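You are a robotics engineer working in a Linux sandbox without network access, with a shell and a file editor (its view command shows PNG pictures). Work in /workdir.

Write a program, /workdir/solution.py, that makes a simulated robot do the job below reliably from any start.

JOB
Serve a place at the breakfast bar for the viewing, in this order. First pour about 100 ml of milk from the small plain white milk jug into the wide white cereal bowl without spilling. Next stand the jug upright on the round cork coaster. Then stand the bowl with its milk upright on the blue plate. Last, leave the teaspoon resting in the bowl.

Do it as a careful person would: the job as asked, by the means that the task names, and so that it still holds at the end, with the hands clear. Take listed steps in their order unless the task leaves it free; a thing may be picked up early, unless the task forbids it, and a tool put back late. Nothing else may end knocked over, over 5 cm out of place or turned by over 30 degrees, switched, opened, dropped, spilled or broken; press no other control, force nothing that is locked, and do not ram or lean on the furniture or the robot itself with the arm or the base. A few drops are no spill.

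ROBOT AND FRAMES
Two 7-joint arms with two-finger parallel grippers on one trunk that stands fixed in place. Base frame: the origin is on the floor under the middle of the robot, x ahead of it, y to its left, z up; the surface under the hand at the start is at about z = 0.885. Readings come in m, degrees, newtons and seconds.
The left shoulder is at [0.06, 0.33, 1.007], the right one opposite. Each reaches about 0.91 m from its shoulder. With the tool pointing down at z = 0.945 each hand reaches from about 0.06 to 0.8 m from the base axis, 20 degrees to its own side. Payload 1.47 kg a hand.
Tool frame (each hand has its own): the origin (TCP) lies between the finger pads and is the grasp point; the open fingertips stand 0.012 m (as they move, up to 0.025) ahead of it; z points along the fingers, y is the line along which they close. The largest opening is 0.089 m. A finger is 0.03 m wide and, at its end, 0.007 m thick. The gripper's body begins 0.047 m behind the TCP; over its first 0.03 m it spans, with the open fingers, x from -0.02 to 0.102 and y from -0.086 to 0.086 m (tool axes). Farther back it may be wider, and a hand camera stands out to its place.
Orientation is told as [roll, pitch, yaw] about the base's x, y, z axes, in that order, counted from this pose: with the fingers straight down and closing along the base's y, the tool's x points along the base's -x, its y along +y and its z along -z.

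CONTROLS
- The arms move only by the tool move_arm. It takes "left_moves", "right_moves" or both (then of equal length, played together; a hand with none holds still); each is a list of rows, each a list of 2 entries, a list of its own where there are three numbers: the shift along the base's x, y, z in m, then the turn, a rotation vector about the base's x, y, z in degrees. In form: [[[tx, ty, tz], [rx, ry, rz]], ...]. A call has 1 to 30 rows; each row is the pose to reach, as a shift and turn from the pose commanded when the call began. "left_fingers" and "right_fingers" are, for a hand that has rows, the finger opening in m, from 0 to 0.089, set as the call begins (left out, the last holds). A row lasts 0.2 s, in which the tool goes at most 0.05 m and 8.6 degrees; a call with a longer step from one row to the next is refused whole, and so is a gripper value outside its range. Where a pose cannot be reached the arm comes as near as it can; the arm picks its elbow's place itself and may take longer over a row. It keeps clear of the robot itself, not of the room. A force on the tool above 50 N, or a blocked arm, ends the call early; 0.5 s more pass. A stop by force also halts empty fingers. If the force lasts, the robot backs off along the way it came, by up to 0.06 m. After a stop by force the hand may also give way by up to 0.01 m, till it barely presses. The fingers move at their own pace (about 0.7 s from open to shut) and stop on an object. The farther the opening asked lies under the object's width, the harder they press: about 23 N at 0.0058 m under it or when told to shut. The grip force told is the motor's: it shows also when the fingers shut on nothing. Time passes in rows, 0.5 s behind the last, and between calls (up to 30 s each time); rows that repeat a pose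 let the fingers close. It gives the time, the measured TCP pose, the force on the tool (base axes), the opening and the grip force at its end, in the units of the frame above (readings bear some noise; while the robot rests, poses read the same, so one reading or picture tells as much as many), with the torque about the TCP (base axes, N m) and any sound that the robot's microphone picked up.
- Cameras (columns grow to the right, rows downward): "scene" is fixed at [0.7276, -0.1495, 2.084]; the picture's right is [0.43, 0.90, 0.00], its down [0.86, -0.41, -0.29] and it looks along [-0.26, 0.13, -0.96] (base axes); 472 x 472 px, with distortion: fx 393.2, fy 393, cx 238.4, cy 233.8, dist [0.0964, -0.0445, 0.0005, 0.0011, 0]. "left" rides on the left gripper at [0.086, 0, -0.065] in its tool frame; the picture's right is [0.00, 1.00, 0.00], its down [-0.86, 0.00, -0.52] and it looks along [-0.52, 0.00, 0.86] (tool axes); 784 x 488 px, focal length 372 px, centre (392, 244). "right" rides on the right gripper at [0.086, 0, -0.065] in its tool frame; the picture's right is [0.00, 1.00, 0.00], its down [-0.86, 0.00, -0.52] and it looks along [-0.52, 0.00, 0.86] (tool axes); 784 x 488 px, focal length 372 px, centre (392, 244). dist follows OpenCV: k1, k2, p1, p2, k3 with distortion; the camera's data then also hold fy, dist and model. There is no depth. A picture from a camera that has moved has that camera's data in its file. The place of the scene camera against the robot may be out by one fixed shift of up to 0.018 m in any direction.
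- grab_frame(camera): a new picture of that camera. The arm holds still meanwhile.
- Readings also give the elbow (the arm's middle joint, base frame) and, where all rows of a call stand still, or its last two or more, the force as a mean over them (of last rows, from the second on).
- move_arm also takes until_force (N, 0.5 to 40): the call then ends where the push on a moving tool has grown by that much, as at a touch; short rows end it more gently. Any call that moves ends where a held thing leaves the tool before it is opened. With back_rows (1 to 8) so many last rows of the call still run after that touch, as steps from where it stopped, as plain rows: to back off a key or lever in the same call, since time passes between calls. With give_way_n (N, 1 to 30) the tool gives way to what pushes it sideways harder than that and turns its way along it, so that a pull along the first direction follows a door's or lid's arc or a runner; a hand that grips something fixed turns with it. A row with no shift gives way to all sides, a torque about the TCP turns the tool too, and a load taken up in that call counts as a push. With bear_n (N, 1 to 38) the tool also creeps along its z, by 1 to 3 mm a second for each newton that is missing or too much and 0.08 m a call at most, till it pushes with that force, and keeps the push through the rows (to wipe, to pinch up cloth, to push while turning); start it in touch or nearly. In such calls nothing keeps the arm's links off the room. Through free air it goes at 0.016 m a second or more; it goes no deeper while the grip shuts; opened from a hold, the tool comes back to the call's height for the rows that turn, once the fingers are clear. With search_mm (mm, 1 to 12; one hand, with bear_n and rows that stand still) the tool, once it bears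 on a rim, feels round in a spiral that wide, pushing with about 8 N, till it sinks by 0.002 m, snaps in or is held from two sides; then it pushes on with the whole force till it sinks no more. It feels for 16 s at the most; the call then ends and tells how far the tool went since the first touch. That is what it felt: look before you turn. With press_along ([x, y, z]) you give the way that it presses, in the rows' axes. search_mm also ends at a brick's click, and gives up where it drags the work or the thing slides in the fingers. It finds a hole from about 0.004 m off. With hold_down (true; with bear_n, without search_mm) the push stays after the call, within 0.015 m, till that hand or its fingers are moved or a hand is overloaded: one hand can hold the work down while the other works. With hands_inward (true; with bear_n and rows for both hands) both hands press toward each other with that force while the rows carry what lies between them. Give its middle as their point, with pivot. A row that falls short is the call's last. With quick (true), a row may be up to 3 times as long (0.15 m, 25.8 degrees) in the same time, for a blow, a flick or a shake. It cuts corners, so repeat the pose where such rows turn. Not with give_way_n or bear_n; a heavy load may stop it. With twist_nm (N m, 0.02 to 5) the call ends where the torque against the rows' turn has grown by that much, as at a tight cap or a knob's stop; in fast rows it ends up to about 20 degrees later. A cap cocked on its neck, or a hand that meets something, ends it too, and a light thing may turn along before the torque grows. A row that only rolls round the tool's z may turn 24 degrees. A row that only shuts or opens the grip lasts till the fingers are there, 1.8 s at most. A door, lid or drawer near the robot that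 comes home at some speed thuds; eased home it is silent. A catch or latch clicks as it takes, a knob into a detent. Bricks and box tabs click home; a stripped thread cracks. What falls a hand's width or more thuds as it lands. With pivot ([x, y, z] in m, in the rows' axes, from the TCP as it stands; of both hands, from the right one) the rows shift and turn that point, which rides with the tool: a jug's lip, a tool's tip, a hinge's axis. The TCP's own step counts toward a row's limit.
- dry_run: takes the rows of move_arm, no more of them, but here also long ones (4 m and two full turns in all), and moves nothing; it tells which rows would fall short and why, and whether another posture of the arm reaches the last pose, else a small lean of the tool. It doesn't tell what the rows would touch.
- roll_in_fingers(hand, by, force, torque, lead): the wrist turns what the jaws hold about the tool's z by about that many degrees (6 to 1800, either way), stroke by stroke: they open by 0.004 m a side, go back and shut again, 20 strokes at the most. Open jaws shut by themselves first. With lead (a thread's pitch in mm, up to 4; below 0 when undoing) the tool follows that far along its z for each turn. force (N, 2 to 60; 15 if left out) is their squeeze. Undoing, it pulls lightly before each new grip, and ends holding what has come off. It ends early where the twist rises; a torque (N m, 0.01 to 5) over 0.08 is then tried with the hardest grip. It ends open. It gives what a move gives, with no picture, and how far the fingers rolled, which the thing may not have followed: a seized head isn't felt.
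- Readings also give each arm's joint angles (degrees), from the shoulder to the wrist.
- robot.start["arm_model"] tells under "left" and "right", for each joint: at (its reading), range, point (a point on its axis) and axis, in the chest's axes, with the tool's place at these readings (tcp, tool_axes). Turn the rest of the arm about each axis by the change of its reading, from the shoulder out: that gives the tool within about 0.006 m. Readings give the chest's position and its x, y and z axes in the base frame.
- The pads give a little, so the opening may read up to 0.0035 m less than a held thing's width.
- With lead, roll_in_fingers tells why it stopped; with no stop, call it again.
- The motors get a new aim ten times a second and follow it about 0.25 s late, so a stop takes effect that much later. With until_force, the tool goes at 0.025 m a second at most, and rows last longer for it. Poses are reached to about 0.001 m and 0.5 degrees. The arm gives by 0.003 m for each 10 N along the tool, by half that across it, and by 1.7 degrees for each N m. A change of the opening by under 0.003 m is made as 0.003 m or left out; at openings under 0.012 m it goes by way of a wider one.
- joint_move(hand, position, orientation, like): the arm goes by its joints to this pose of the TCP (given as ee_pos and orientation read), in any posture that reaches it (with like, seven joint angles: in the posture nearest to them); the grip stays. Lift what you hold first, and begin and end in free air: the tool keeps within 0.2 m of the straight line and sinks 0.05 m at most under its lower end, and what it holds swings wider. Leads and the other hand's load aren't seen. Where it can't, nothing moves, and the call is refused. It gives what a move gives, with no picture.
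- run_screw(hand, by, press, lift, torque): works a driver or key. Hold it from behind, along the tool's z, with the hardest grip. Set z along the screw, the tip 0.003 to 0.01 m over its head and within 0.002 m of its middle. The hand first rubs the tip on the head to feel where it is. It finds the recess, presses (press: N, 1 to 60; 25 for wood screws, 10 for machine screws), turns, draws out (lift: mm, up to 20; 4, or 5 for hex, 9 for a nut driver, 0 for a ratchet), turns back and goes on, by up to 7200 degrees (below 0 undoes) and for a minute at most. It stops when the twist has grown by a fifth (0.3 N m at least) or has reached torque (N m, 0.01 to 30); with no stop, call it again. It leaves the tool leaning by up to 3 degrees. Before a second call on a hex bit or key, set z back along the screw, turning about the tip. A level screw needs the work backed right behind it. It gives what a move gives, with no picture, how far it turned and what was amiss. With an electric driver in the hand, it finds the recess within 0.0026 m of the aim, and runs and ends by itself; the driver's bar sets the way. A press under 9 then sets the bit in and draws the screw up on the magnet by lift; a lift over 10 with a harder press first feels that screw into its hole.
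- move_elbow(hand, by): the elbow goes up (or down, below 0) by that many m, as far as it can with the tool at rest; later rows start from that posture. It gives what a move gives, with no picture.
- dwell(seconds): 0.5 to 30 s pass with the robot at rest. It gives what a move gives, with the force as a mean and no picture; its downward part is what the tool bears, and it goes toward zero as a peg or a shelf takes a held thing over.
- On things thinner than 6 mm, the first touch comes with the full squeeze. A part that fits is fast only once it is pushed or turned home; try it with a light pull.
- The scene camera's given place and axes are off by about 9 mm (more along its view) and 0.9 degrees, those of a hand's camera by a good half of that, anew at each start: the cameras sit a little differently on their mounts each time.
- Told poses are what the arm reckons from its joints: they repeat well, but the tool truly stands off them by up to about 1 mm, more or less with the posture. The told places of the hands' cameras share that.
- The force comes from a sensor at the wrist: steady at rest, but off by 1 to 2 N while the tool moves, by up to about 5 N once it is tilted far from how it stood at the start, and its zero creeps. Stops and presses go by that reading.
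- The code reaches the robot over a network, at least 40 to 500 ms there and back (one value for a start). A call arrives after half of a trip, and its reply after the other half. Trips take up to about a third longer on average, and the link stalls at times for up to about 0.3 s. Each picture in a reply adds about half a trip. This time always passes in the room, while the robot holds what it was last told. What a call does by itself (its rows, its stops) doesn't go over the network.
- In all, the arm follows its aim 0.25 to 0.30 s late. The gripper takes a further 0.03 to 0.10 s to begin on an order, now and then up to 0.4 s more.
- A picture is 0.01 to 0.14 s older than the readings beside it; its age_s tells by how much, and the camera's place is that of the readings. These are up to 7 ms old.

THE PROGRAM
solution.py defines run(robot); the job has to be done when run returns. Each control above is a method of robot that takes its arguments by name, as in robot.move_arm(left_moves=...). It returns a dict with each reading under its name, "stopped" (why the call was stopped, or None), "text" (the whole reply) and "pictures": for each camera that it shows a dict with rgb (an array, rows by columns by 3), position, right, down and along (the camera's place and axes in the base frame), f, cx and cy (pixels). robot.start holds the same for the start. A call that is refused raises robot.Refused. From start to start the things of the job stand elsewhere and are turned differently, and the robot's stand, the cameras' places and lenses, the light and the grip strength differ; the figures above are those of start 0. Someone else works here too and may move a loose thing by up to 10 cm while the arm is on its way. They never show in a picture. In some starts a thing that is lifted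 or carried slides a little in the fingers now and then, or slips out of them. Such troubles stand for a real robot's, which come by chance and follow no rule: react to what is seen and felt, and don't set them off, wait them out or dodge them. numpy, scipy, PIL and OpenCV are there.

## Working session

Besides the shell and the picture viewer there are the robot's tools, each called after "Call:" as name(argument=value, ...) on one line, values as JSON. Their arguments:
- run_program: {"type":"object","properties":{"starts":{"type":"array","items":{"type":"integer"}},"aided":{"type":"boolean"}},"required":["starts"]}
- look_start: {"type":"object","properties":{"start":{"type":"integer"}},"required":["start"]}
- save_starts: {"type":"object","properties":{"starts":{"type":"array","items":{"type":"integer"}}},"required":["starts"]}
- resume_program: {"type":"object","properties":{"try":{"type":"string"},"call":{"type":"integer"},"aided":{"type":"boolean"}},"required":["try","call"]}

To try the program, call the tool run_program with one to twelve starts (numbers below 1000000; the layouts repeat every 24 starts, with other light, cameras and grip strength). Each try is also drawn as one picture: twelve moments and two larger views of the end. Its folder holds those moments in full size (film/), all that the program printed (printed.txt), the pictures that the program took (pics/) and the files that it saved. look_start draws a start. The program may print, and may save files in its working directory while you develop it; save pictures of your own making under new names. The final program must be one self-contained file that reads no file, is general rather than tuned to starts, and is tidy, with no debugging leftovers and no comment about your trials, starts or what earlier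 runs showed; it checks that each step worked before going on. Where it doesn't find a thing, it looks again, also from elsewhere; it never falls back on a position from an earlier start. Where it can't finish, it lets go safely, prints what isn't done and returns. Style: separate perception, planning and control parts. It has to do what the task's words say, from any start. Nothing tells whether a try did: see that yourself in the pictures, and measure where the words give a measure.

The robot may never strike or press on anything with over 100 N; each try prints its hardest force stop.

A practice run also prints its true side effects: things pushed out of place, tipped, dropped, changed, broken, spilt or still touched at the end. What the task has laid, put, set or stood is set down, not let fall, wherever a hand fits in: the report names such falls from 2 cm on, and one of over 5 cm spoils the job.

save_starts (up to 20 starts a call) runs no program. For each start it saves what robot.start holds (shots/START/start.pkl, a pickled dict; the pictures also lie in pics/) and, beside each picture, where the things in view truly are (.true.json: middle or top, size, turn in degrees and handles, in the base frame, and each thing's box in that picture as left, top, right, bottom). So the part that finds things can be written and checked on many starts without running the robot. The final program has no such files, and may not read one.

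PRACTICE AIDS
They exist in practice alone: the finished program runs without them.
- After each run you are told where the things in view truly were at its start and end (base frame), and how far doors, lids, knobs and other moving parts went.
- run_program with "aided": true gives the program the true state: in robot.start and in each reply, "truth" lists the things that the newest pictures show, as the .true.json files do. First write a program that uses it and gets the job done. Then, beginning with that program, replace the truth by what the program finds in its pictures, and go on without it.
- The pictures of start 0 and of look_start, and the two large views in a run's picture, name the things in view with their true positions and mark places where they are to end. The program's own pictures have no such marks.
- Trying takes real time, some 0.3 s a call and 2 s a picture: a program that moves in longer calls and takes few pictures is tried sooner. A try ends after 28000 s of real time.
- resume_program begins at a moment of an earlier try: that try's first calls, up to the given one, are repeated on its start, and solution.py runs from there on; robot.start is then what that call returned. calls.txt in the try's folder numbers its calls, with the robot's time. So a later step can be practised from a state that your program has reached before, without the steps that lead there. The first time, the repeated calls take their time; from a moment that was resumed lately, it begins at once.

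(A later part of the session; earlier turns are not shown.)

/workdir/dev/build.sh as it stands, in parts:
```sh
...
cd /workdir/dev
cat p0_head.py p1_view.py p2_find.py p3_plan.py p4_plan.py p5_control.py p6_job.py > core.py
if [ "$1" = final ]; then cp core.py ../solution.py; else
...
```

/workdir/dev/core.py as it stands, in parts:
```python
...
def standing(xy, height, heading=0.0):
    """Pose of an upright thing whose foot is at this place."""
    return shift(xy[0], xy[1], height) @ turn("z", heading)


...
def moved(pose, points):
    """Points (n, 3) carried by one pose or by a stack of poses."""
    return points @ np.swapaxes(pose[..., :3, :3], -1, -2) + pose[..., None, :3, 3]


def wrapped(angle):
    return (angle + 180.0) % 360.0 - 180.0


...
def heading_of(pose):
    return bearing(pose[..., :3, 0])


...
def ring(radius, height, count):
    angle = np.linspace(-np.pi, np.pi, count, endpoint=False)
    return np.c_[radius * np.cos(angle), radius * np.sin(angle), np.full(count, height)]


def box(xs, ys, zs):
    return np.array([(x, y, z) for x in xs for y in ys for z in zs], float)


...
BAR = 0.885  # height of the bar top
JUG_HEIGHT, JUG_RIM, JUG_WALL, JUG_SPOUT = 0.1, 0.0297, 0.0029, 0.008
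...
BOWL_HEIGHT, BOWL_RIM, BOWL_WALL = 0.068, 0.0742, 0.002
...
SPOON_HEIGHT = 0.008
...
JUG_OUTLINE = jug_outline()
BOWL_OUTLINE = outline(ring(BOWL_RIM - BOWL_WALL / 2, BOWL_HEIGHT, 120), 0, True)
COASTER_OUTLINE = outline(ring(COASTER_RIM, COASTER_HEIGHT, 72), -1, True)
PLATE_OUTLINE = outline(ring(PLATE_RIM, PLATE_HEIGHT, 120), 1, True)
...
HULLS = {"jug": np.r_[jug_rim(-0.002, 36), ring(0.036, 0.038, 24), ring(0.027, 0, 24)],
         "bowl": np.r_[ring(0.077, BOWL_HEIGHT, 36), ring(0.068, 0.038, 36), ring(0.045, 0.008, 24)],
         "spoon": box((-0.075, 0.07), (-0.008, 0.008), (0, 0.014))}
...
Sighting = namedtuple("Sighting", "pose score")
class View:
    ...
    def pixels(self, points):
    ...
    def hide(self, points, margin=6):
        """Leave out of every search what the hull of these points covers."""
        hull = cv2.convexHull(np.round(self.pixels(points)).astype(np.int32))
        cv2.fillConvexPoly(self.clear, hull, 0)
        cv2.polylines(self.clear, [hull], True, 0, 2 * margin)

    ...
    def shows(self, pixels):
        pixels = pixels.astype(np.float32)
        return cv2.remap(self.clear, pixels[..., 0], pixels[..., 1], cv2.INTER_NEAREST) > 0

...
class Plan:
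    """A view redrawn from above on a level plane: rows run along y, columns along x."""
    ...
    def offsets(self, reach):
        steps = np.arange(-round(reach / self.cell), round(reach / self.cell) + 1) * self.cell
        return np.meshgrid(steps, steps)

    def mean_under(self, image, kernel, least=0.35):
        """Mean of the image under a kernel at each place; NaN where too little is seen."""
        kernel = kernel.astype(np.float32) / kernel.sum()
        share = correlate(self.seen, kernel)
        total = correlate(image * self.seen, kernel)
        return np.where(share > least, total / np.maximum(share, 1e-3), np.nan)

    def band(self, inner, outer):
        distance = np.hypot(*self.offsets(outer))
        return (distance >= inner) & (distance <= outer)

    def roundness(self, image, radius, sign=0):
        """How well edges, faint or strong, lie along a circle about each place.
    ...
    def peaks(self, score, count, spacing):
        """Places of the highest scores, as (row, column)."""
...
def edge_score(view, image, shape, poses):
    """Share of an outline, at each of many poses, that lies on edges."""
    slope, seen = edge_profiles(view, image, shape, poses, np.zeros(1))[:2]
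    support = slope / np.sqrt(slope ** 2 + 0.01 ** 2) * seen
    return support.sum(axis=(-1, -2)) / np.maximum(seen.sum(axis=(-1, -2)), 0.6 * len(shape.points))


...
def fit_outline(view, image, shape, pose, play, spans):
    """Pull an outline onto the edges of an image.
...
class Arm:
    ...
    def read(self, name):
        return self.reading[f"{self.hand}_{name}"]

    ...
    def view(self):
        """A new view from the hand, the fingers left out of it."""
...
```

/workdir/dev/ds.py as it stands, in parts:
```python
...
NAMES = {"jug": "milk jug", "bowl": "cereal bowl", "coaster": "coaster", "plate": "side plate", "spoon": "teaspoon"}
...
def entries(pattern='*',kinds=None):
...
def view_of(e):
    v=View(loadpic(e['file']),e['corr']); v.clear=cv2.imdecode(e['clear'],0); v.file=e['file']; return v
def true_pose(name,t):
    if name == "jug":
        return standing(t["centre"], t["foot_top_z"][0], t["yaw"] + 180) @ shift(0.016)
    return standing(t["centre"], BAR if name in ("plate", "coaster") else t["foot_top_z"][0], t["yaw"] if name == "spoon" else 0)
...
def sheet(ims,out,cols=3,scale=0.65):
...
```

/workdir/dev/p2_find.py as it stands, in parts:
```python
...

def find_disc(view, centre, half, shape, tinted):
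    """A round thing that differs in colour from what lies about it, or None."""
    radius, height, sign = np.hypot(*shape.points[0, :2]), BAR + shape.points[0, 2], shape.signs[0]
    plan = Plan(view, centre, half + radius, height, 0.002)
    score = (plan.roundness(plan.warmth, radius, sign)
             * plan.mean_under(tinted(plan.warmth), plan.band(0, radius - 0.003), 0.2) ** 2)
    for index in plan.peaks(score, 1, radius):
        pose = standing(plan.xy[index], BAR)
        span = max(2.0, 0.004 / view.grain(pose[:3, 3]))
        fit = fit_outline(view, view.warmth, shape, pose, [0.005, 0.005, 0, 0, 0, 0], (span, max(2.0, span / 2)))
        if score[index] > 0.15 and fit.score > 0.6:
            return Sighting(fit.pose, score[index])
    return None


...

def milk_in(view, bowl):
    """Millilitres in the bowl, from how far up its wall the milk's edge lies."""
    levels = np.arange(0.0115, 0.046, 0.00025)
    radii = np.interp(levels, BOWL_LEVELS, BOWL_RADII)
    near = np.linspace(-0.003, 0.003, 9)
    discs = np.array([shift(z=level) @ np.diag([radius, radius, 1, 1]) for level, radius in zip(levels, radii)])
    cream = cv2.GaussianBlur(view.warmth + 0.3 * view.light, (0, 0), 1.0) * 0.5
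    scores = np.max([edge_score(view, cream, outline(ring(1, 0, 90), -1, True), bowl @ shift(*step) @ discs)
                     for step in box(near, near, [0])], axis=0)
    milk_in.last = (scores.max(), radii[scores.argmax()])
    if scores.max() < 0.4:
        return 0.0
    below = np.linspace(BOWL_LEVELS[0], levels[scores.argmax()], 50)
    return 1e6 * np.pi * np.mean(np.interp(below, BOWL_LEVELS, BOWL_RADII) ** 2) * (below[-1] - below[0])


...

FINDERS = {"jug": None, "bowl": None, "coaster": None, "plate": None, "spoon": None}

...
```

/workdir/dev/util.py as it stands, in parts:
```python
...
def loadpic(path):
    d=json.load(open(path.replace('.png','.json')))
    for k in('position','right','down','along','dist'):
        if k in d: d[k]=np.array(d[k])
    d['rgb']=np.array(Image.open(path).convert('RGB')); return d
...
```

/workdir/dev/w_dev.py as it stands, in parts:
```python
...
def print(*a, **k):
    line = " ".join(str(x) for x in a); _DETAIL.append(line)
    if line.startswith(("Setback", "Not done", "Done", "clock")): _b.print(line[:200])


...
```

View /workdir/pics/a.png

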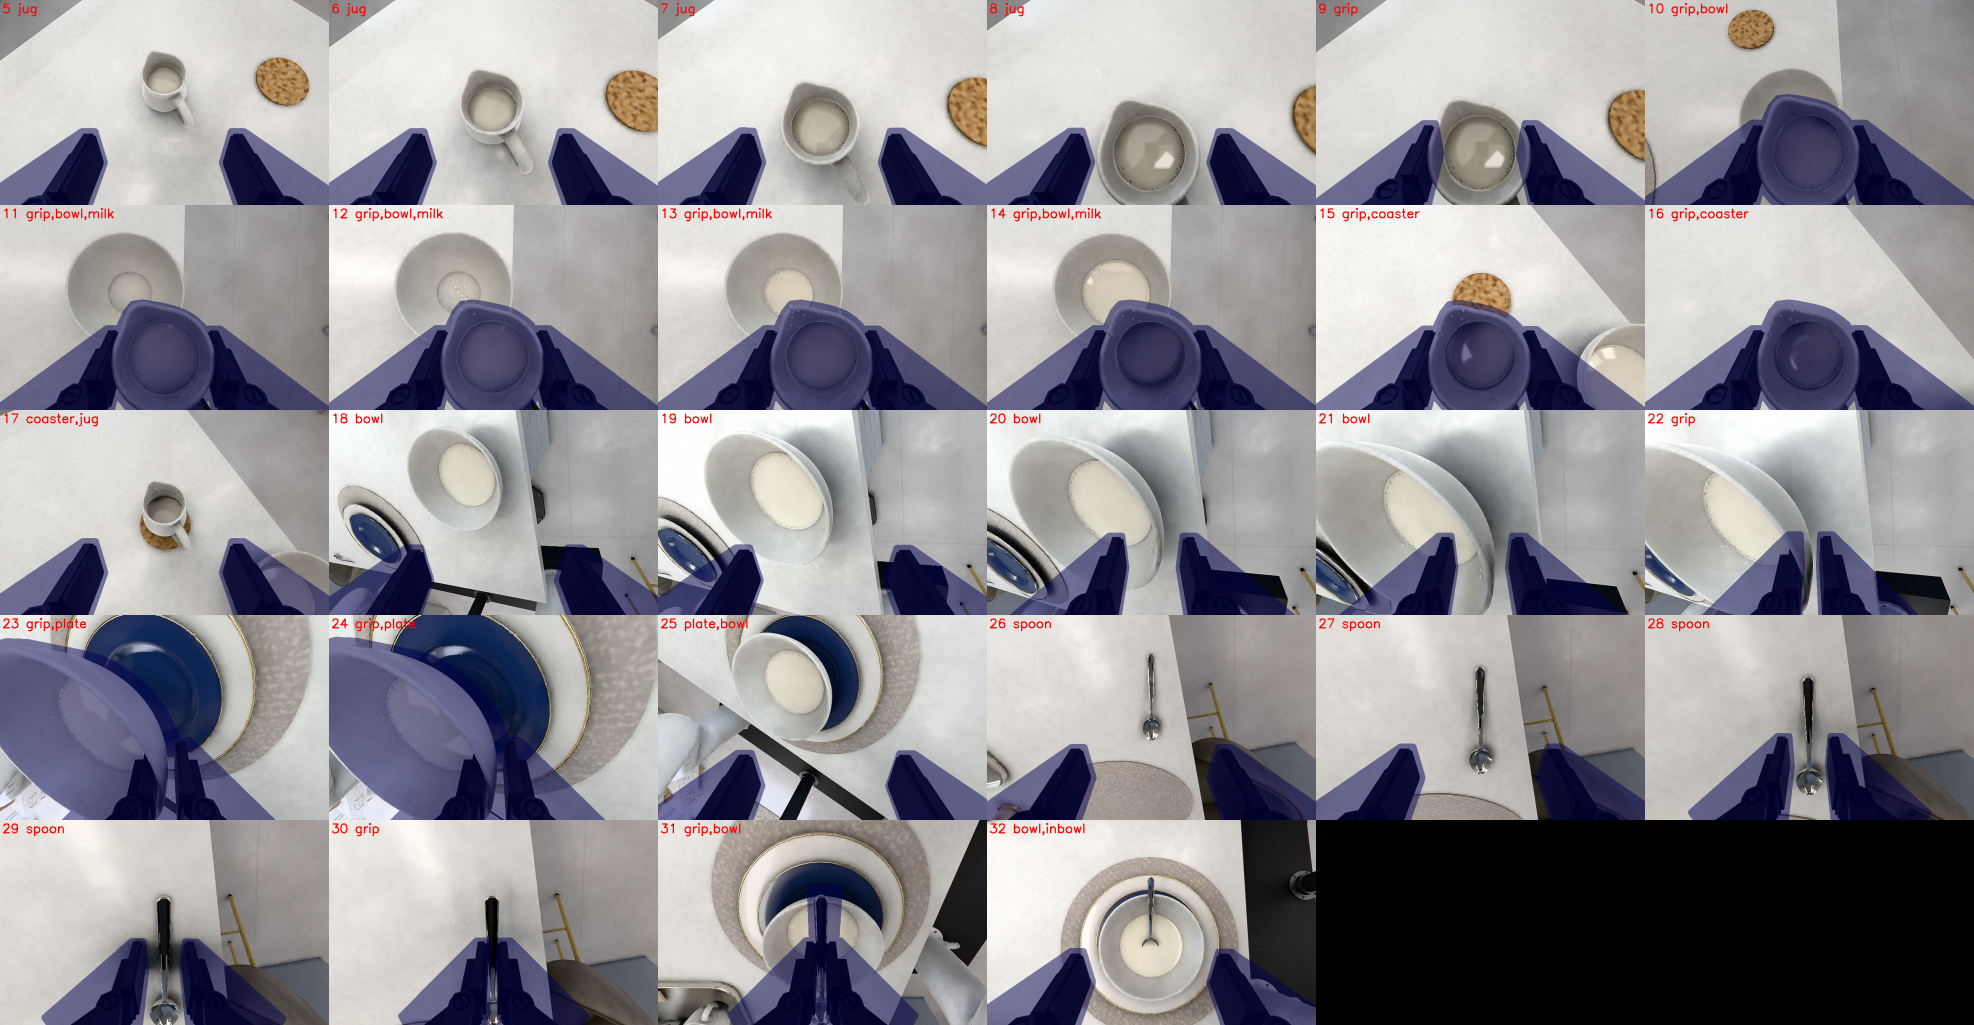

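```bash
cd /workdir/dev; cp p2_find.py p2_old.py.txt; python3 - <<'E'
s=open('p2_find.py').read()
a=s.index('def find_disc'); b=s.index('def milk_in')
new='''def best_of(sightings, least):
    best = max(sightings, key=lambda sighting: sighting.score, default=None)
    return best if best and best.score >= least else None


def find_disc(view, centre, half, shape, tinted):
    """A round thing on the bar that differs in colour from what lies about it."""
    radius, height, sign = np.hypot(*shape.points[0, :2]), BAR + shape.points[0, 2], shape.signs[0]
    plan = Plan(view, centre, half + radius, height, 0.003)
    inside = plan.mean_under(tinted(plan.warmth), plan.band(0.7 * radius, radius - 0.003), 0.15)
    outside = plan.mean_under(tinted(plan.warmth), plan.band(radius + 0.006, radius + 0.02), 0.15)
    tint = np.maximum(inside - outside, 0)
    found = []
    for index in plan.peaks(plan.roundness(plan.warmth, radius, sign) * tint, 2, radius):
        pose = standing(plan.xy[index], BAR)
        span = max(2.0, 0.005 / view.grain(pose[:3, 3]))
        fit = fit_outline(view, view.warmth, shape, pose, [0.005, 0.005, 0, 0, 0, 0],
                          (span, max(2.0, span / 2)))
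        found.append(Sighting(fit.pose, fit.score * tint[index]))
    return found


def find_coaster(view, centre, half, foot):
    return best_of(find_disc(view, centre, half, COASTER_OUTLINE, lambda warmth: warmth > 0.4), LEAST)


def find_plate(view, centre, half, foot):
    return best_of(find_disc(view, centre, half, PLATE_OUTLINE, lambda warmth: warmth < -0.15), LEAST)


def whiteness(plan, inner, outer):
    """Share of a ring about each place that is light and without colour."""
    white = (plan.light > -0.8) & (np.abs(plan.warmth - 0.08) < 0.25)
    return plan.mean_under(white, plan.band(inner, outer), 0.2)


def find_bowl(view, centre, half, foot):
    grain = view.grain(np.r_[centre, foot + BOWL_HEIGHT])
    plan = Plan(view, centre, half + BOWL_RIM, foot + BOWL_HEIGHT, np.clip(1.5 * grain, 0.0015, 0.002))
    white = whiteness(plan, 0, BOWL_RIM - 0.005) ** 2
    found = []
    for index in plan.peaks(plan.roundness(plan.light, BOWL_RIM - BOWL_WALL) * white, 4, 0.01):
        pose = standing(plan.xy[index], foot)
        grain = view.grain(pose[:3, 3] + (0, 0, BOWL_HEIGHT))
        fit = fit_outline(view, view.light, BOWL_OUTLINE, pose, [0.005, 0.005, 0, 0, 0, 0],
                          (max(2.0, 0.004 / grain), max(2.0, 0.002 / grain)))
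        found.append(Sighting(fit.pose, fit.score * white[index]))
    return best_of(found, LEAST)


def find_jug(view, centre, half, foot):
    grain = view.grain(np.r_[centre, foot + JUG_HEIGHT])
    plan = Plan(view, centre, half + JUG_RIM, foot + JUG_HEIGHT, np.clip(1.5 * grain, 0.001, 0.0015))
    white = whiteness(plan, 0, JUG_RIM) ** 2
    near = np.array([-1, 0, 1]) * plan.cell
    trials = np.array([standing(xy, 0, heading) for xy in box(near, near, [0])
                       for heading in range(0, 360, 6)])
    found = []
    for index in plan.peaks(plan.roundness(plan.light, JUG_RIM - JUG_WALL / 2) * white, 6, 0.006):
        poses = standing(plan.xy[index], foot) @ trials
        pose = poses[edge_score(view, view.light, JUG_OUTLINE, poses).argmax()]
        grain = view.grain(pose[:3, 3] + (0, 0, JUG_HEIGHT))
        fit = fit_outline(view, view.light, JUG_OUTLINE, pose, [0.003, 0.003, 0, 0, 0, 5],
                          (max(1.5, 0.002 / grain), max(1.5, 0.001 / grain)))
        found.append(Sighting(fit.pose, fit.score))
    return best_of(found, LEAST)


def spoon_distance(x, y):
    """Distance from the spoon's shape as seen from above, 0 within it; and where its head is."""
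    head = (np.hypot((x - 0.046) / 0.023, y / 0.0145) - 1) * 0.0145
    stem = (np.hypot(np.maximum(np.abs(x + 0.022) - 0.044, 0), y)
            - np.interp(x, (-0.06, 0.015), (0.004, 0.002)))
    return np.maximum(np.minimum(head, stem), 0), head < 0


def match_spoon(view, centre, half, foot, cell, headings):
    """Where, and at which heading, something unlike the bar has most nearly the spoon's shape."""
    plan = Plan(view, centre, half + 0.09, foot + SPOON_HEIGHT, cell)
    grey = np.clip(plan.light * 80 + 220, 0, 255).astype(np.uint8)
    ground = cv2.medianBlur(grey, 2 * round(0.03 / cell) + 1)
    odd = np.clip(np.abs(grey.astype(np.float32) - ground) / 80 / 0.35, 0, 1)
    x, y = plan.offsets(0.088)
    blur = max(0.002, 1.5 * cell)
    scores = []
    for heading in np.radians(headings):
        c, s = np.cos(heading), np.sin(heading)
        distance, head = spoon_distance(c * x + s * y, c * y - s * x)
        stem = plan.mean_under(odd, np.clip(1 - 2 * distance / cell, 0, 1) * ~head, 0.5)
        around = plan.mean_under(odd, (distance > blur) & (distance < blur + 0.01), 0.3)
        scores.append(np.sqrt(np.maximum(stem * plan.mean_under(odd, head, 0.3), 0)) - 1.5 * around)
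    scores = np.nan_to_num(np.array(scores), nan=-1)
    return [Sighting(standing(plan.xy[i], foot, headings[scores[:, i[0], i[1]].argmax()]), scores[:, i[0], i[1]].max())
            for i in plan.peaks(scores.max(axis=0), 2, 0.05)]


def find_spoon(view, centre, half, foot):
    found = []
    for rough in match_spoon(view, centre, half, foot, 0.004, np.arange(0, 360, 8)):
        headings = heading_of(rough.pose) + np.r_[np.arange(-6, 7, 1.5), 180 + np.arange(-6, 7, 3)]
        found.append(match_spoon(view, rough.pose[:2, 3], 0.005, foot, 0.001, headings)[0])
    return best_of(found, LEAST)


LEAST = 0.0


'''
s=s[:a]+new+s[b:]
s=s.replace('FINDERS = {"jug": None, "bowl": None, "coaster": None, "plate": None, "spoon": None}','FINDERS = {"jug": find_jug, "bowl": find_bowl, "coaster": find_coaster, "plate": find_plate,\n           "spoon": find_spoon}')
open('p2_find.py','w').write(s)
E
cat > t_find.py <<'E'
from ds import *
import ds
from multiprocessing import Pool
cv2.setNumThreads(1)
name=sys.argv[1]; pat=sys.argv[2] if len(sys.argv)>2 else '*'
def one(e):
    v=view_of(e); c,half,foot=e['args']; t=e['truth'].get(NAMES[name]); T=true_pose(name,t) if t else None
    t0=time.time(); r=FINDERS[name](v,c,half,foot); dt=time.time()-t0
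    vis=0
    if T is not None:
        pts={'jug':JUG_OUTLINE.points,'bowl':BOWL_OUTLINE.points,'coaster':COASTER_OUTLINE.points,'plate':PLATE_OUTLINE.points,'spoon':box(np.linspace(-.07,.07,20),[0],[.008])}[name]
        vis=v.shows(v.pixels(moved(T,pts))[None]).mean()
    o=dict(name=e['name'],n=e['n'],half=half,vis=vis,dt=dt,s=r.score if r else -1,err=None,false=-1,pose=r and r.pose)
    if r and T is not None:
        o['err']=np.r_[(r.pose-T)[:2,3]*1000,wrapped(heading_of(r.pose)-heading_of(T)) if name in('jug','spoon') else 0]
    o['ok']=o['err'] is not None and np.hypot(*o['err'][:2])<(15 if half>.5 else 7) and abs(o['err'][2])<12
    if o['ok']:
        if FALSE:
            hull={'coaster':ring(.055,0,20),'plate':ring(.1,.02,20),'jug':np.r_[HULLS['jug']]}.get(name,HULLS.get(name))
            v.hide(moved(T,hull)); f=FINDERS[name](v,c,half,foot); o['false']=f.score if f else -1; o['fpose']=f and f.pose
    else: o['false']=o['s']; o['fpose']=o['pose']
    return o
FALSE=len(sys.argv)<=3
with Pool(2) as p: R=p.map(one,list(entries(pat,[name])))
pickle.dump(R,open(f'/tmp/find_{name}.pkl','wb'))
f=lambda o:f"{o['name']}:{o['n']} vis{o['vis']:.2f} s{o['s']:.2f} {o['err'].round(1) if o['err'] is not None else ''}"
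for tag,S in (('survey',[o for o in R if o['half']>.5]),('close',[o for o in R if o['half']<.5])):
    ok=[o for o in S if o['ok']]
    if not ok: continue
    E=np.array([o['err'] for o in ok])
    print(tag,len(S),'ok',len(ok),'time',np.mean([o['dt'] for o in S]).round(2),'err med',np.median(np.abs(E),0).round(1),'max',np.abs(E).max(0).round(1),'score pct',np.percentile([o['s'] for o in ok],[0,5,25,50]).round(2))
    print('  lowest ok:','; '.join(f(o) for o in sorted(ok,key=lambda o:o['s'])[:5]))
    print('  missed:','; '.join(f(o) for o in S if not o['ok'] and o['vis']>.3))
    print('  top false:','; '.join(f"{o['name']}:{o['n']} {o['false']:.2f} {o['fpose'][:2,3].round(2)}" for o in sorted(S,key=lambda o:-o['false'])[:6] if o['false']>-1))
    if tag=='survey':
        runs=sorted(set(o['name'] for o in S)); print('  per run best true/false:',' '.join(f"{max([o['s'] for o in ok if o['name']==r],default=0):.2f}/{max(o['false'] for o in S if o['name']==r):.2f}" for r in runs))
E
for n in coaster plate bowl; do echo == $n; python3 t_find.py $n; done
```

```text
== coaster
survey 64 ok 33 time 0.16 err med [2.6 2.2 0. ] max [10.6 10.   0. ] score pct [0.51 0.56 0.64 0.88]
  lowest ok: 010_start15:1 vis1.00 s0.51 [-5.   7.5  0. ]; 010_start11:3 vis1.00 s0.55 [-3.1  5.7  0. ]; 010_start8:1 vis1.00 s0.57 [-7.4  6.5  0. ]; 008_start51:3 vis1.00 s0.58 [-4.7 -0.9  0. ]; 010_start8:3 vis1.00 s0.59 [-1.   0.9  0. ]
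  missed: 
  top false: 010_start14:1 0.52 [0.96 0.77]; 010_start12:1 0.48 [1.06 0.22]; 010_start9:1 0.43 [0.9  0.75]; 008_start51:1 0.38 [0.95 0.77]; 010_start11:1 0.28 [0.96 0.68]; 008_start51:4 0.28 [0.24 0.3 ]
  per run best true/false: 0.99/0.09 1.00/0.38 0.98/0.09 0.93/0.17 1.00/0.17 0.91/0.16 0.88/0.25 1.00/0.06 0.74/0.15 0.65/0.28 0.61/0.48 1.00/0.17 1.00/0.52 1.00/0.04 0.59/0.20 0.85/0.43
close 18 ok 12 time 0.02 err med [1.3 1.  0. ] max [4.9 3.1 0. ] score pct [0.22 0.22 0.26 0.56]
  lowest ok: 008_start51:18 vis1.00 s0.22 [-1.5  0.6  0. ]; 009_start55:22 vis1.00 s0.23 [ 2.8 -0.7  0. ]; 009_start49:17 vis1.00 s0.23 [-0.1 -0.1  0. ]; 009_start54:22 vis1.00 s0.27 [ 0.6 -2.8  0. ]; 009_start48:17 vis1.00 s0.29 [0.1 0.5 0. ]
  missed: 
  top false: 009_start48:16 0.00 [0.85 0.09]; 008_start51:16 0.00 [ 0.69 -0.42]; 008_start51:17 0.00 [ 0.76 -0.42]; 008_start51:18 0.00 [ 0.75 -0.42]; 009_start48:15 0.00 [ 0.82 -0.19]; 009_start48:17 0.00 [ 0.87 -0.19]
== plate
survey 64 ok 57 time 0.15 err med [2.1 2.1 0. ] max [10.5  7.   0. ] score pct [0.3  0.49 0.67 0.98]
  lowest ok: 009_start55:2 vis0.57 s0.30 [10.5 -1.5  0. ]; 010_start11:2 vis1.00 s0.40 [-2.3  7.   0. ]; 010_start8:2 vis1.00 s0.45 [-6.   3.8  0. ]; 010_start9:2 vis1.00 s0.50 [-1.1 -1.9  0. ]; 010_start10:4 vis1.00 s0.53 [-2.3 -0.7  0. ]
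  missed: 
  top false: 008_start48:1 0.29 [0.82 0.8 ]; 009_start48:1 0.29 [0.82 0.8 ]; 008_start51:4 0.29 [0.14 0.04]; 009_start48:2 0.29 [-0.02 -0.2 ]; 008_start51:2 0.28 [ 0.13 -0.05]; 009_start52:2 0.23 [-0.03 -0.2 ]
  per run best true/false: 1.00/0.29 1.00/0.29 1.00/0.29 1.00/0.05 1.02/0.20 1.00/0.23 1.00/0.01 1.00/0.04 1.01/0.19 1.04/0.15 1.00/0.20 1.01/0.19 1.00/0.13 0.60/0.04 1.00/0.09 1.00/0.15
close 18 ok 17 time 0.02 err med [1.1 0.7 0. ] max [5.7 3.6 0. ] score pct [0.23 0.23 0.26 0.55]
  lowest ok: 009_start54:30 vis1.00 s0.23 [ 1.2 -0.7  0. ]; 009_start50:25 vis0.94 s0.23 [-0.8  1.4  0. ]; 009_start55:30 vis1.00 s0.24 [ 1.  -0.7  0. ]; 008_start51:24 vis0.90 s0.25 [-2.1 -0.4  0. ]; 009_start49:25 vis1.00 s0.26 [-0.9 -0.7  0. ]
  missed: 
  top false: 008_start51:23 0.59 [0.44 0.01]; 009_start50:23 0.20 [0.27 0.02]; 008_start51:24 0.11 [0.24 0.03]; 009_start48:24 0.09 [0.31 0.03]; 009_start50:24 0.09 [0.19 0.1 ]; 009_start48:23 0.08 [0.22 0.04]
== bowl
survey 64 ok 35 time 0.36 err med [2.4 2.1 0. ] max [6.7 9.6 0. ] score pct [0.7  0.76 0.82 0.86]
  lowest ok: 008_start51:4 vis0.71 s0.70 [-4.6 -1.6  0. ]; 008_start51:1 vis0.30 s0.74 [-2.5 -5.4  0. ]; 009_start50:1 vis0.72 s0.77 [ 0.8 -0.4  0. ]; 010_start15:2 vis1.00 s0.78 [-6.7  5.6  0. ]; 009_start48:4 vis0.69 s0.78 [-2.9 -0.1  0. ]
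  missed: 010_start13:2 vis0.33 s0.68 [-32.6  52.    0. ]
  top false: 010_start15:2 0.82 [ 0.37 -0.01]; 010_start11:1 0.81 [0.79 0.72]; 010_start10:3 0.76 [ 0.37 -0.31]; 009_start55:4 0.75 [ 0.24 -0.03]; 010_start12:2 0.72 [ 0.36 -0.09]; 009_start54:3 0.72 [ 0.44 -0.23]
  per run best true/false: 0.84/0.67 0.83/0.66 0.79/0.62 0.96/0.66 0.98/0.71 0.87/0.72 0.89/0.72 0.91/0.75 0.88/0.76 0.93/0.81 0.94/0.72 0.96/0.68 0.85/0.72 0.88/0.82 0.89/0.65 0.82/0.69
close 102 ok 102 time 0.04 err med [1.9 1.2 0. ] max [4.3 5.6 0. ] score pct [0.57 0.65 0.75 0.83]
  lowest ok: 009_start55:30 vis1.00 s0.57 [1.5 2.8 0. ]; 008_start51:24 vis1.00 s0.62 [ 1.2 -3.1  0. ]; 009_start54:30 vis1.00 s0.62 [-0.7  1.7  0. ]; 009_start49:25 vis1.00 s0.62 [ 2.6 -2.2  0. ]; 009_start49:20 vis0.82 s0.65 [-1.5 -1.9  0. ]
  missed: 
  top false: 009_start48:32 0.64 [0.49 0.03]; 009_start54:40 0.64 [0.47 0.11]; 009_start55:36 0.62 [0.57 0.26]; 008_start51:32 0.60 [ 0.49 -0.01]; 009_start54:26 0.60 [ 0.47 -0.38]; 009_start50:32 0.59 [0.45 0.04]
```

```bash
cd /workdir/dev; for n in jug spoon; do echo == $n; python3 t_find.py $n; done
```

```text
== jug
survey 64 ok 12 time 0.63 err med [1.8 2.4 1.1] max [ 4.7  4.6 11. ] score pct [0.55 0.57 0.61 0.63]
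  lowest ok: 009_start54:3 vis1.00 s0.55 [-0.5 -4.6  0.4]; 008_start48:3 vis1.00 s0.59 [-0.8  0.2 -1.4]; 008_start51:1 vis1.00 s0.59 [-1.9 -2.7 11. ]; 010_start13:1 vis1.00 s0.61 [-1.7  2.4  1.8]; 010_start14:1 vis1.00 s0.61 [ 0.9 -1.5  0.7]
  missed: 008_start48:1 vis1.00 s0.59 [-87.2 676.1 -20.2]; 008_start51:3 vis1.00 s0.60 [-146.   291.7   85.6]; 009_start48:1 vis1.00 s0.59 [-87.2 676.1 -20.2]; 009_start49:1 vis1.00 s0.64 [-234.4  338.2  113.4]; 009_start50:1 vis1.00 s0.60 [-39.4 165.2  84.5]; 009_start50:3 vis1.00 s0.68 [-49.1 137.6  96. ]; 009_start52:1 vis1.00 s0.61 [ 37.6 381.3  97.8]; 009_start52:3 vis1.00 s0.66 [ 32.9 354.2  61.5]; 009_start54:1 vis1.00 s0.55 [-63.9   7.9 -17.7]; 009_start55:1 vis1.00 s0.64 [  17.4  177.4 -123.4]; 010_start10:1 vis1.00 s0.65 [-190.   599.5   -7.3]; 010_start10:3 vis1.00 s0.69 [ -3.    0.6 -14.9]; 010_start11:1 vis1.00 s0.56 [-201.4  343.5 -124.9]; 010_start11:3 vis1.00 s0.57 [-201.1  486.1 -178.3]; 010_start12:1 vis1.00 s0.67 [-14.8  56.2  57.4]; 010_start12:3 vis1.00 s0.63 [178.1 168.  -74.8]; 010_start13:3 vis1.00 s0.67 [-33.3 -42.9 -35.5]; 010_start15:1 vis1.00 s0.64 [ 12.5 325.8 -11.2]; 010_start15:3 vis0.74 s0.50 [  8.  -83.5  36.9]; 010_start9:1 vis1.00 s0.66 [-152.6  151.3   58.6]
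  top false: 010_start8:3 0.85 [0.73 0.01]; 008_start51:1 0.83 [ 0.79 -0.02]; 009_start49:3 0.77 [ 0.8 -0. ]; 009_start49:2 0.75 [0.57 0.57]; 008_start51:2 0.74 [ 0.47 -0.12]; 009_start54:3 0.73 [0.85 0.06]
  per run best true/false: 0.59/0.59 0.59/0.83 0.67/0.63 0.63/0.77 0.00/0.68 0.00/0.66 0.55/0.73 0.70/0.65 0.00/0.69 0.00/0.63 0.00/0.67 0.61/0.67 0.62/0.66 0.00/0.64 0.69/0.85 0.66/0.67
close 48 ok 34 time 0.23 err med [1.3 1.  1.7] max [3.9 5.5 8.7] score pct [0.46 0.46 0.53 0.58]
  lowest ok: 008_start48:6 vis1.00 s0.46 [-3.6  0.7  2.7]; 009_start54:6 vis1.00 s0.46 [-3.5 -0.8  0.9]; 009_start55:22 vis1.00 s0.47 [-3.9 -1.4  0.3]; 009_start50:8 vis0.67 s0.47 [ 0.7 -0.4  7.4]; 009_start55:7 vis1.00 s0.51 [-0.8  4.  -0.8]
  missed: 008_start48:5 vis1.00 s0.54 [ -33.   -24.  -157.6]; 008_start51:5 vis1.00 s0.55 [-25.3 -21.2 -11.2]; 008_start51:6 vis1.00 s0.49 [-8.1 -3.9 -5.2]; 008_start51:9 vis1.00 s0.53 [ -12.2    3.7 -168.3]; 009_start48:5 vis1.00 s0.53 [ -33.9  -23.2 -157.8]; 009_start49:6 vis1.00 s0.50 [-4.3  5.8  4.2]; 009_start49:17 vis1.00 s0.44 [-13.9   8.1  11.3]; 009_start50:17 vis1.00 s0.54 [ -20.9   -4.5 -148.5]; 009_start52:5 vis1.00 s0.58 [-38.9  -4.  -10.2]; 009_start52:6 vis1.00 s0.55 [-19.9  -0.3 -34.3]; 009_start52:13 vis0.67 s0.51 [-1.8  0.8 14.9]; 009_start54:5 vis1.00 s0.53 [-38.2  -4.4  -9.1]; 009_start54:7 vis1.00 s0.47 [-10.7  -3.6 128.3]; 009_start55:8 vis1.00 s0.55 [  -9.4   11.7 -134.8]
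  top false: 009_start50:6 0.61 [0.65 0.26]; 009_start54:8 0.59 [0.88 0.22]; 009_start55:11 0.58 [ 0.38 -0.1 ]; 009_start52:5 0.58 [ 0.88 -0.23]; 009_start50:7 0.57 [0.66 0.26]; 009_start55:5 0.56 [0.84 0.1 ]
== spoon
survey 64 ok 17 time 2.33 err med [2.  2.  0.5] max [9. 9. 2.] score pct [0.47 0.47 0.5  0.58]
  lowest ok: 009_start55:3 vis0.45 s0.47 [ 4. -9. -0.]; 010_start13:2 vis1.00 s0.48 [-6.  1. -0.]; 010_start10:2 vis1.00 s0.48 [-4.  1.  0.]; 010_start10:1 vis0.85 s0.49 [-0.  0.  0.]; 008_start51:2 vis1.00 s0.50 [-3.  -1.   1.5]
  missed: 009_start50:1 vis0.65 s0.36 [   1.    -8.  -175.5]; 009_start52:1 vis1.00 s0.52 [-369. -306. -139.]; 009_start54:1 vis0.35 s0.52 [ 391. -212.  111.]; 010_start10:3 vis0.35 s0.61 [ 395.    35.  -160.5]; 010_start12:3 vis0.85 s0.51 [ 275.  -126.    71.5]; 010_start14:1 vis0.50 s0.45 [ 434.  -247.  -129.5]; 010_start9:2 vis1.00 s0.55 [-233. -524.  109.]; 010_start9:3 vis0.50 s0.55 [151.   45.  112.5]
  top false: 010_start10:3 0.61 [0.82 0.35]; 009_start48:3 0.58 [0.87 0.34]; 010_start15:4 0.58 [-0.07 -0.46]; 010_start11:4 0.58 [0.15 0.24]; 010_start14:2 0.57 [0.22 0.32]; 008_start51:3 0.56 [0.87 0.29]
  per run best true/false: 0.54/0.54 0.50/0.56 0.53/0.58 0.55/0.45 0.59/0.45 0.00/0.52 0.61/0.52 0.60/0.52 0.49/0.61 0.58/0.58 0.66/0.56 0.48/0.42 0.65/0.57 0.58/0.58 0.61/0.55 0.64/0.56
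close 28 ok 19 time 0.9 err med [2. 1. 1.] max [3. 3. 2.] score pct [0.38 0.54 0.64 0.66]
  lowest ok: 009_start55:34 vis1.00 s0.38 [1.  1.  0.5]; 009_start55:33 vis1.00 s0.56 [0. 0. 2.]; 008_start51:27 vis0.95 s0.61 [-3.   0.   0.5]; 009_start54:32 vis1.00 s0.62 [-3.   0.  -0.5]; 009_start54:35 vis1.00 s0.63 [-2.  -1.  -0.5]
  missed: 009_start48:28 vis1.00 s0.36 [43.  99.  47.5]; 009_start48:29 vis0.95 s0.23 [ 41. -17.   6.]; 009_start49:28 vis1.00 s0.44 [-101.   37.  -78.]; 009_start49:29 vis0.95 s0.26 [-44.   1. -78.]; 009_start50:28 vis1.00 s0.27 [189.   63.   -9.5]; 009_start50:29 vis0.85 s0.25 [ 10.  -2. 171.]; 009_start54:33 vis0.55 s0.56 [-7.   4.  -0.5]; 009_start54:36 vis1.00 s0.32 [-9.   1.  -3.5]; 009_start54:37 vis1.00 s0.33 [-38.  17.  -1.]
  top false: 009_start54:33 0.56 [0.46 0.58]; 009_start50:27 0.55 [0.58 0.41]; 009_start49:27 0.49 [0.09 0.65]; 009_start49:28 0.44 [0.11 0.62]; 009_start50:26 0.44 [0.58 0.32]; 009_start54:32 0.43 [0.68 0.49]
```

```bash
cd /workdir/dev; python3 - <<'E'
from ds import *
ims=[]
def crop(v,T,over):
    im=cv2.cvtColor(loadpic(v.file)['rgb'],cv2.COLOR_RGB2BGR)
    c=moved(T,np.array([[-0.012,0,0.07]]))[0]; p=v.pixels(c); r=0.075/v.grain(c); k=120/r
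    M=np.array([[k,0,120-k*p[0]],[0,k,120-k*p[1]]]); o=cv2.warpAffine(im,M,(240,240),flags=cv2.INTER_CUBIC)
    lo,hi=np.percentile(o,[8,99]); o=np.clip((o-lo)*255/(hi-lo),0,255).astype(np.uint8).copy()
    if over:
        for q in v.pixels(moved(T,JUG_OUTLINE.points))@M[:,:2].T+M[:,2]: cv2.circle(o,tuple(np.round(q).astype(int)),0,(0,0,255),-1)
    return o
for e in entries('0*',['jug']):
    t=e['truth'].get(NAMES['jug'])
    if not t or e['name'].startswith('008_start48'): continue
    if e['n'] in (1,3) or (e['n'] in (5,7) and e['name'].startswith('009')):
        v=view_of(e); o=crop(v,true_pose('jug',t),False); cv2.putText(o,e['name'][4:]+':'+str(e['n']),(2,12),0,.45,(0,0,255),1); ims.append(o)
print(len(ims)); sheet(ims[:40],'a.png',8,1)
E
```

```text
42
```

View /workdir/pics/a.png

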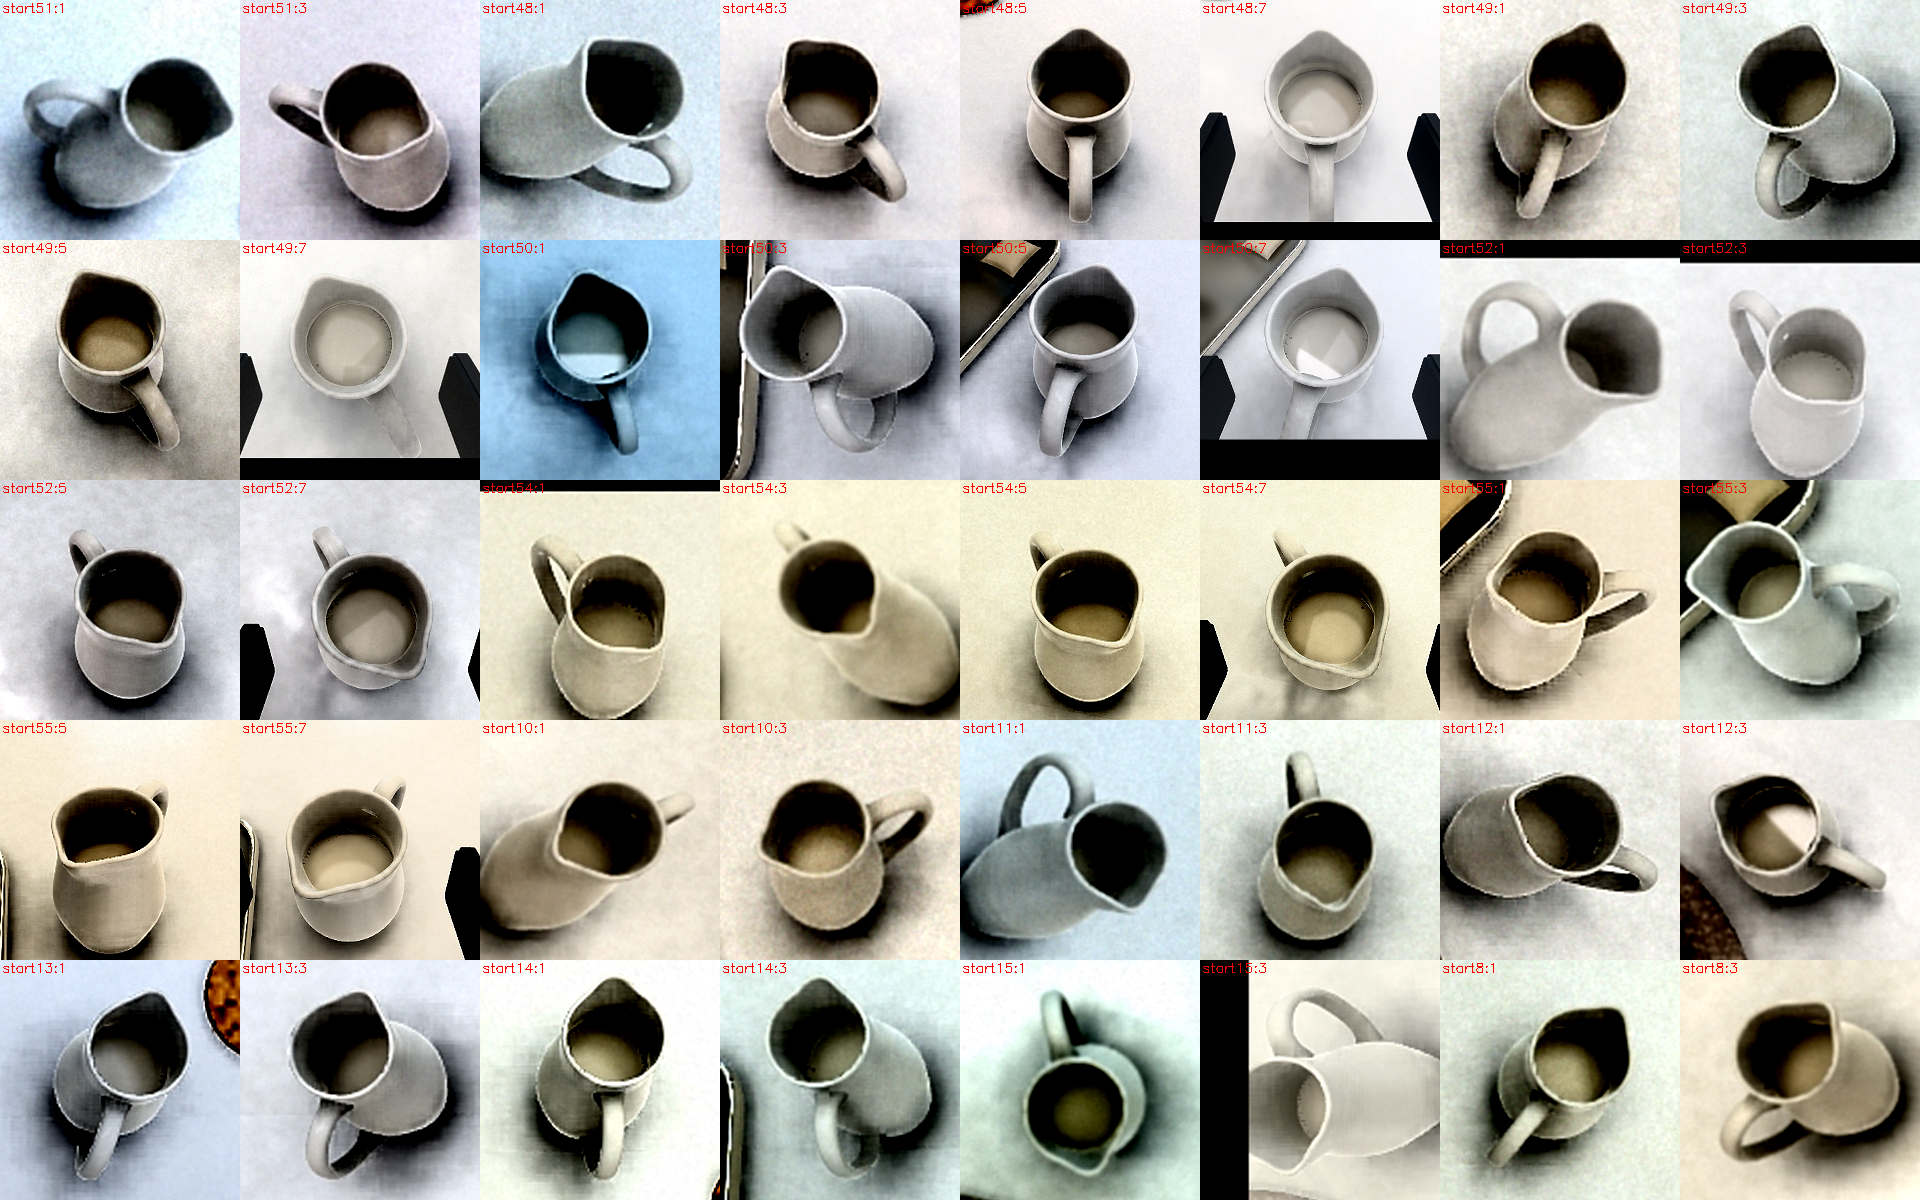

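```bash
cd /workdir/dev; cat >> ds.py <<'E'
def crop(v,c,half,pts=(),size=240,stretch=True,text=''):
    im=cv2.cvtColor(loadpic(v.file)['rgb'],cv2.COLOR_RGB2BGR)
    p=v.pixels(c); r=half/v.grain(c); k=size/2/r
    M=np.array([[k,0,size/2-k*p[0]],[0,k,size/2-k*p[1]]]); o=cv2.warpAffine(im,M,(size,size),flags=cv2.INTER_CUBIC)
    if stretch:
        m=cv2.warpAffine(v.clear,M,(size,size))>0; lo,hi=np.percentile(o[m],[10,99]) if m.any() else (0,255); o=np.clip((o-lo*.9)*255/(hi-lo*.9),0,255).astype(np.uint8).copy()
    for P,col in pts:
        for q in (v.pixels(P) if P.shape[1]==3 else P)@M[:,:2].T+M[:,2]: cv2.circle(o,tuple(np.round(q).astype(int)),0,col,-1)
    cv2.putText(o,text,(2,12),0,.42,(0,0,255),1)
    return o
E
python3 - <<'E'
from ds import *
ims=[]
for e in entries('010*',['bowl']):
    t=e['truth'].get(NAMES['bowl'])
    if t and e['n'] in (3,4): ims.append(crop(view_of(e),true_pose('bowl',t)[:3,3]+(0,0,.06),.1,text=e['name'][4:]+':'+str(e['n'])))
ims=ims[:16]
S=[]
for e in entries('0*',['spoon']):
    t=e['truth'].get(NAMES['spoon'])
    if t and ((e['name'][:3]=='010' and e['n']==2) or (e['name'][:3]=='009' and e['name'][-2:] in('48','50','54','55') and e['n']>4 and e['n'] not in (32,33,34))): S.append(crop(view_of(e),true_pose('spoon',t)[:3,3],.1,stretch=False,text=e['name'][4:]+':'+str(e['n'])))
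print(len(ims),len(S)); sheet(ims+S[:24],'a.png',8,1)
E
```

```text
16 21
```

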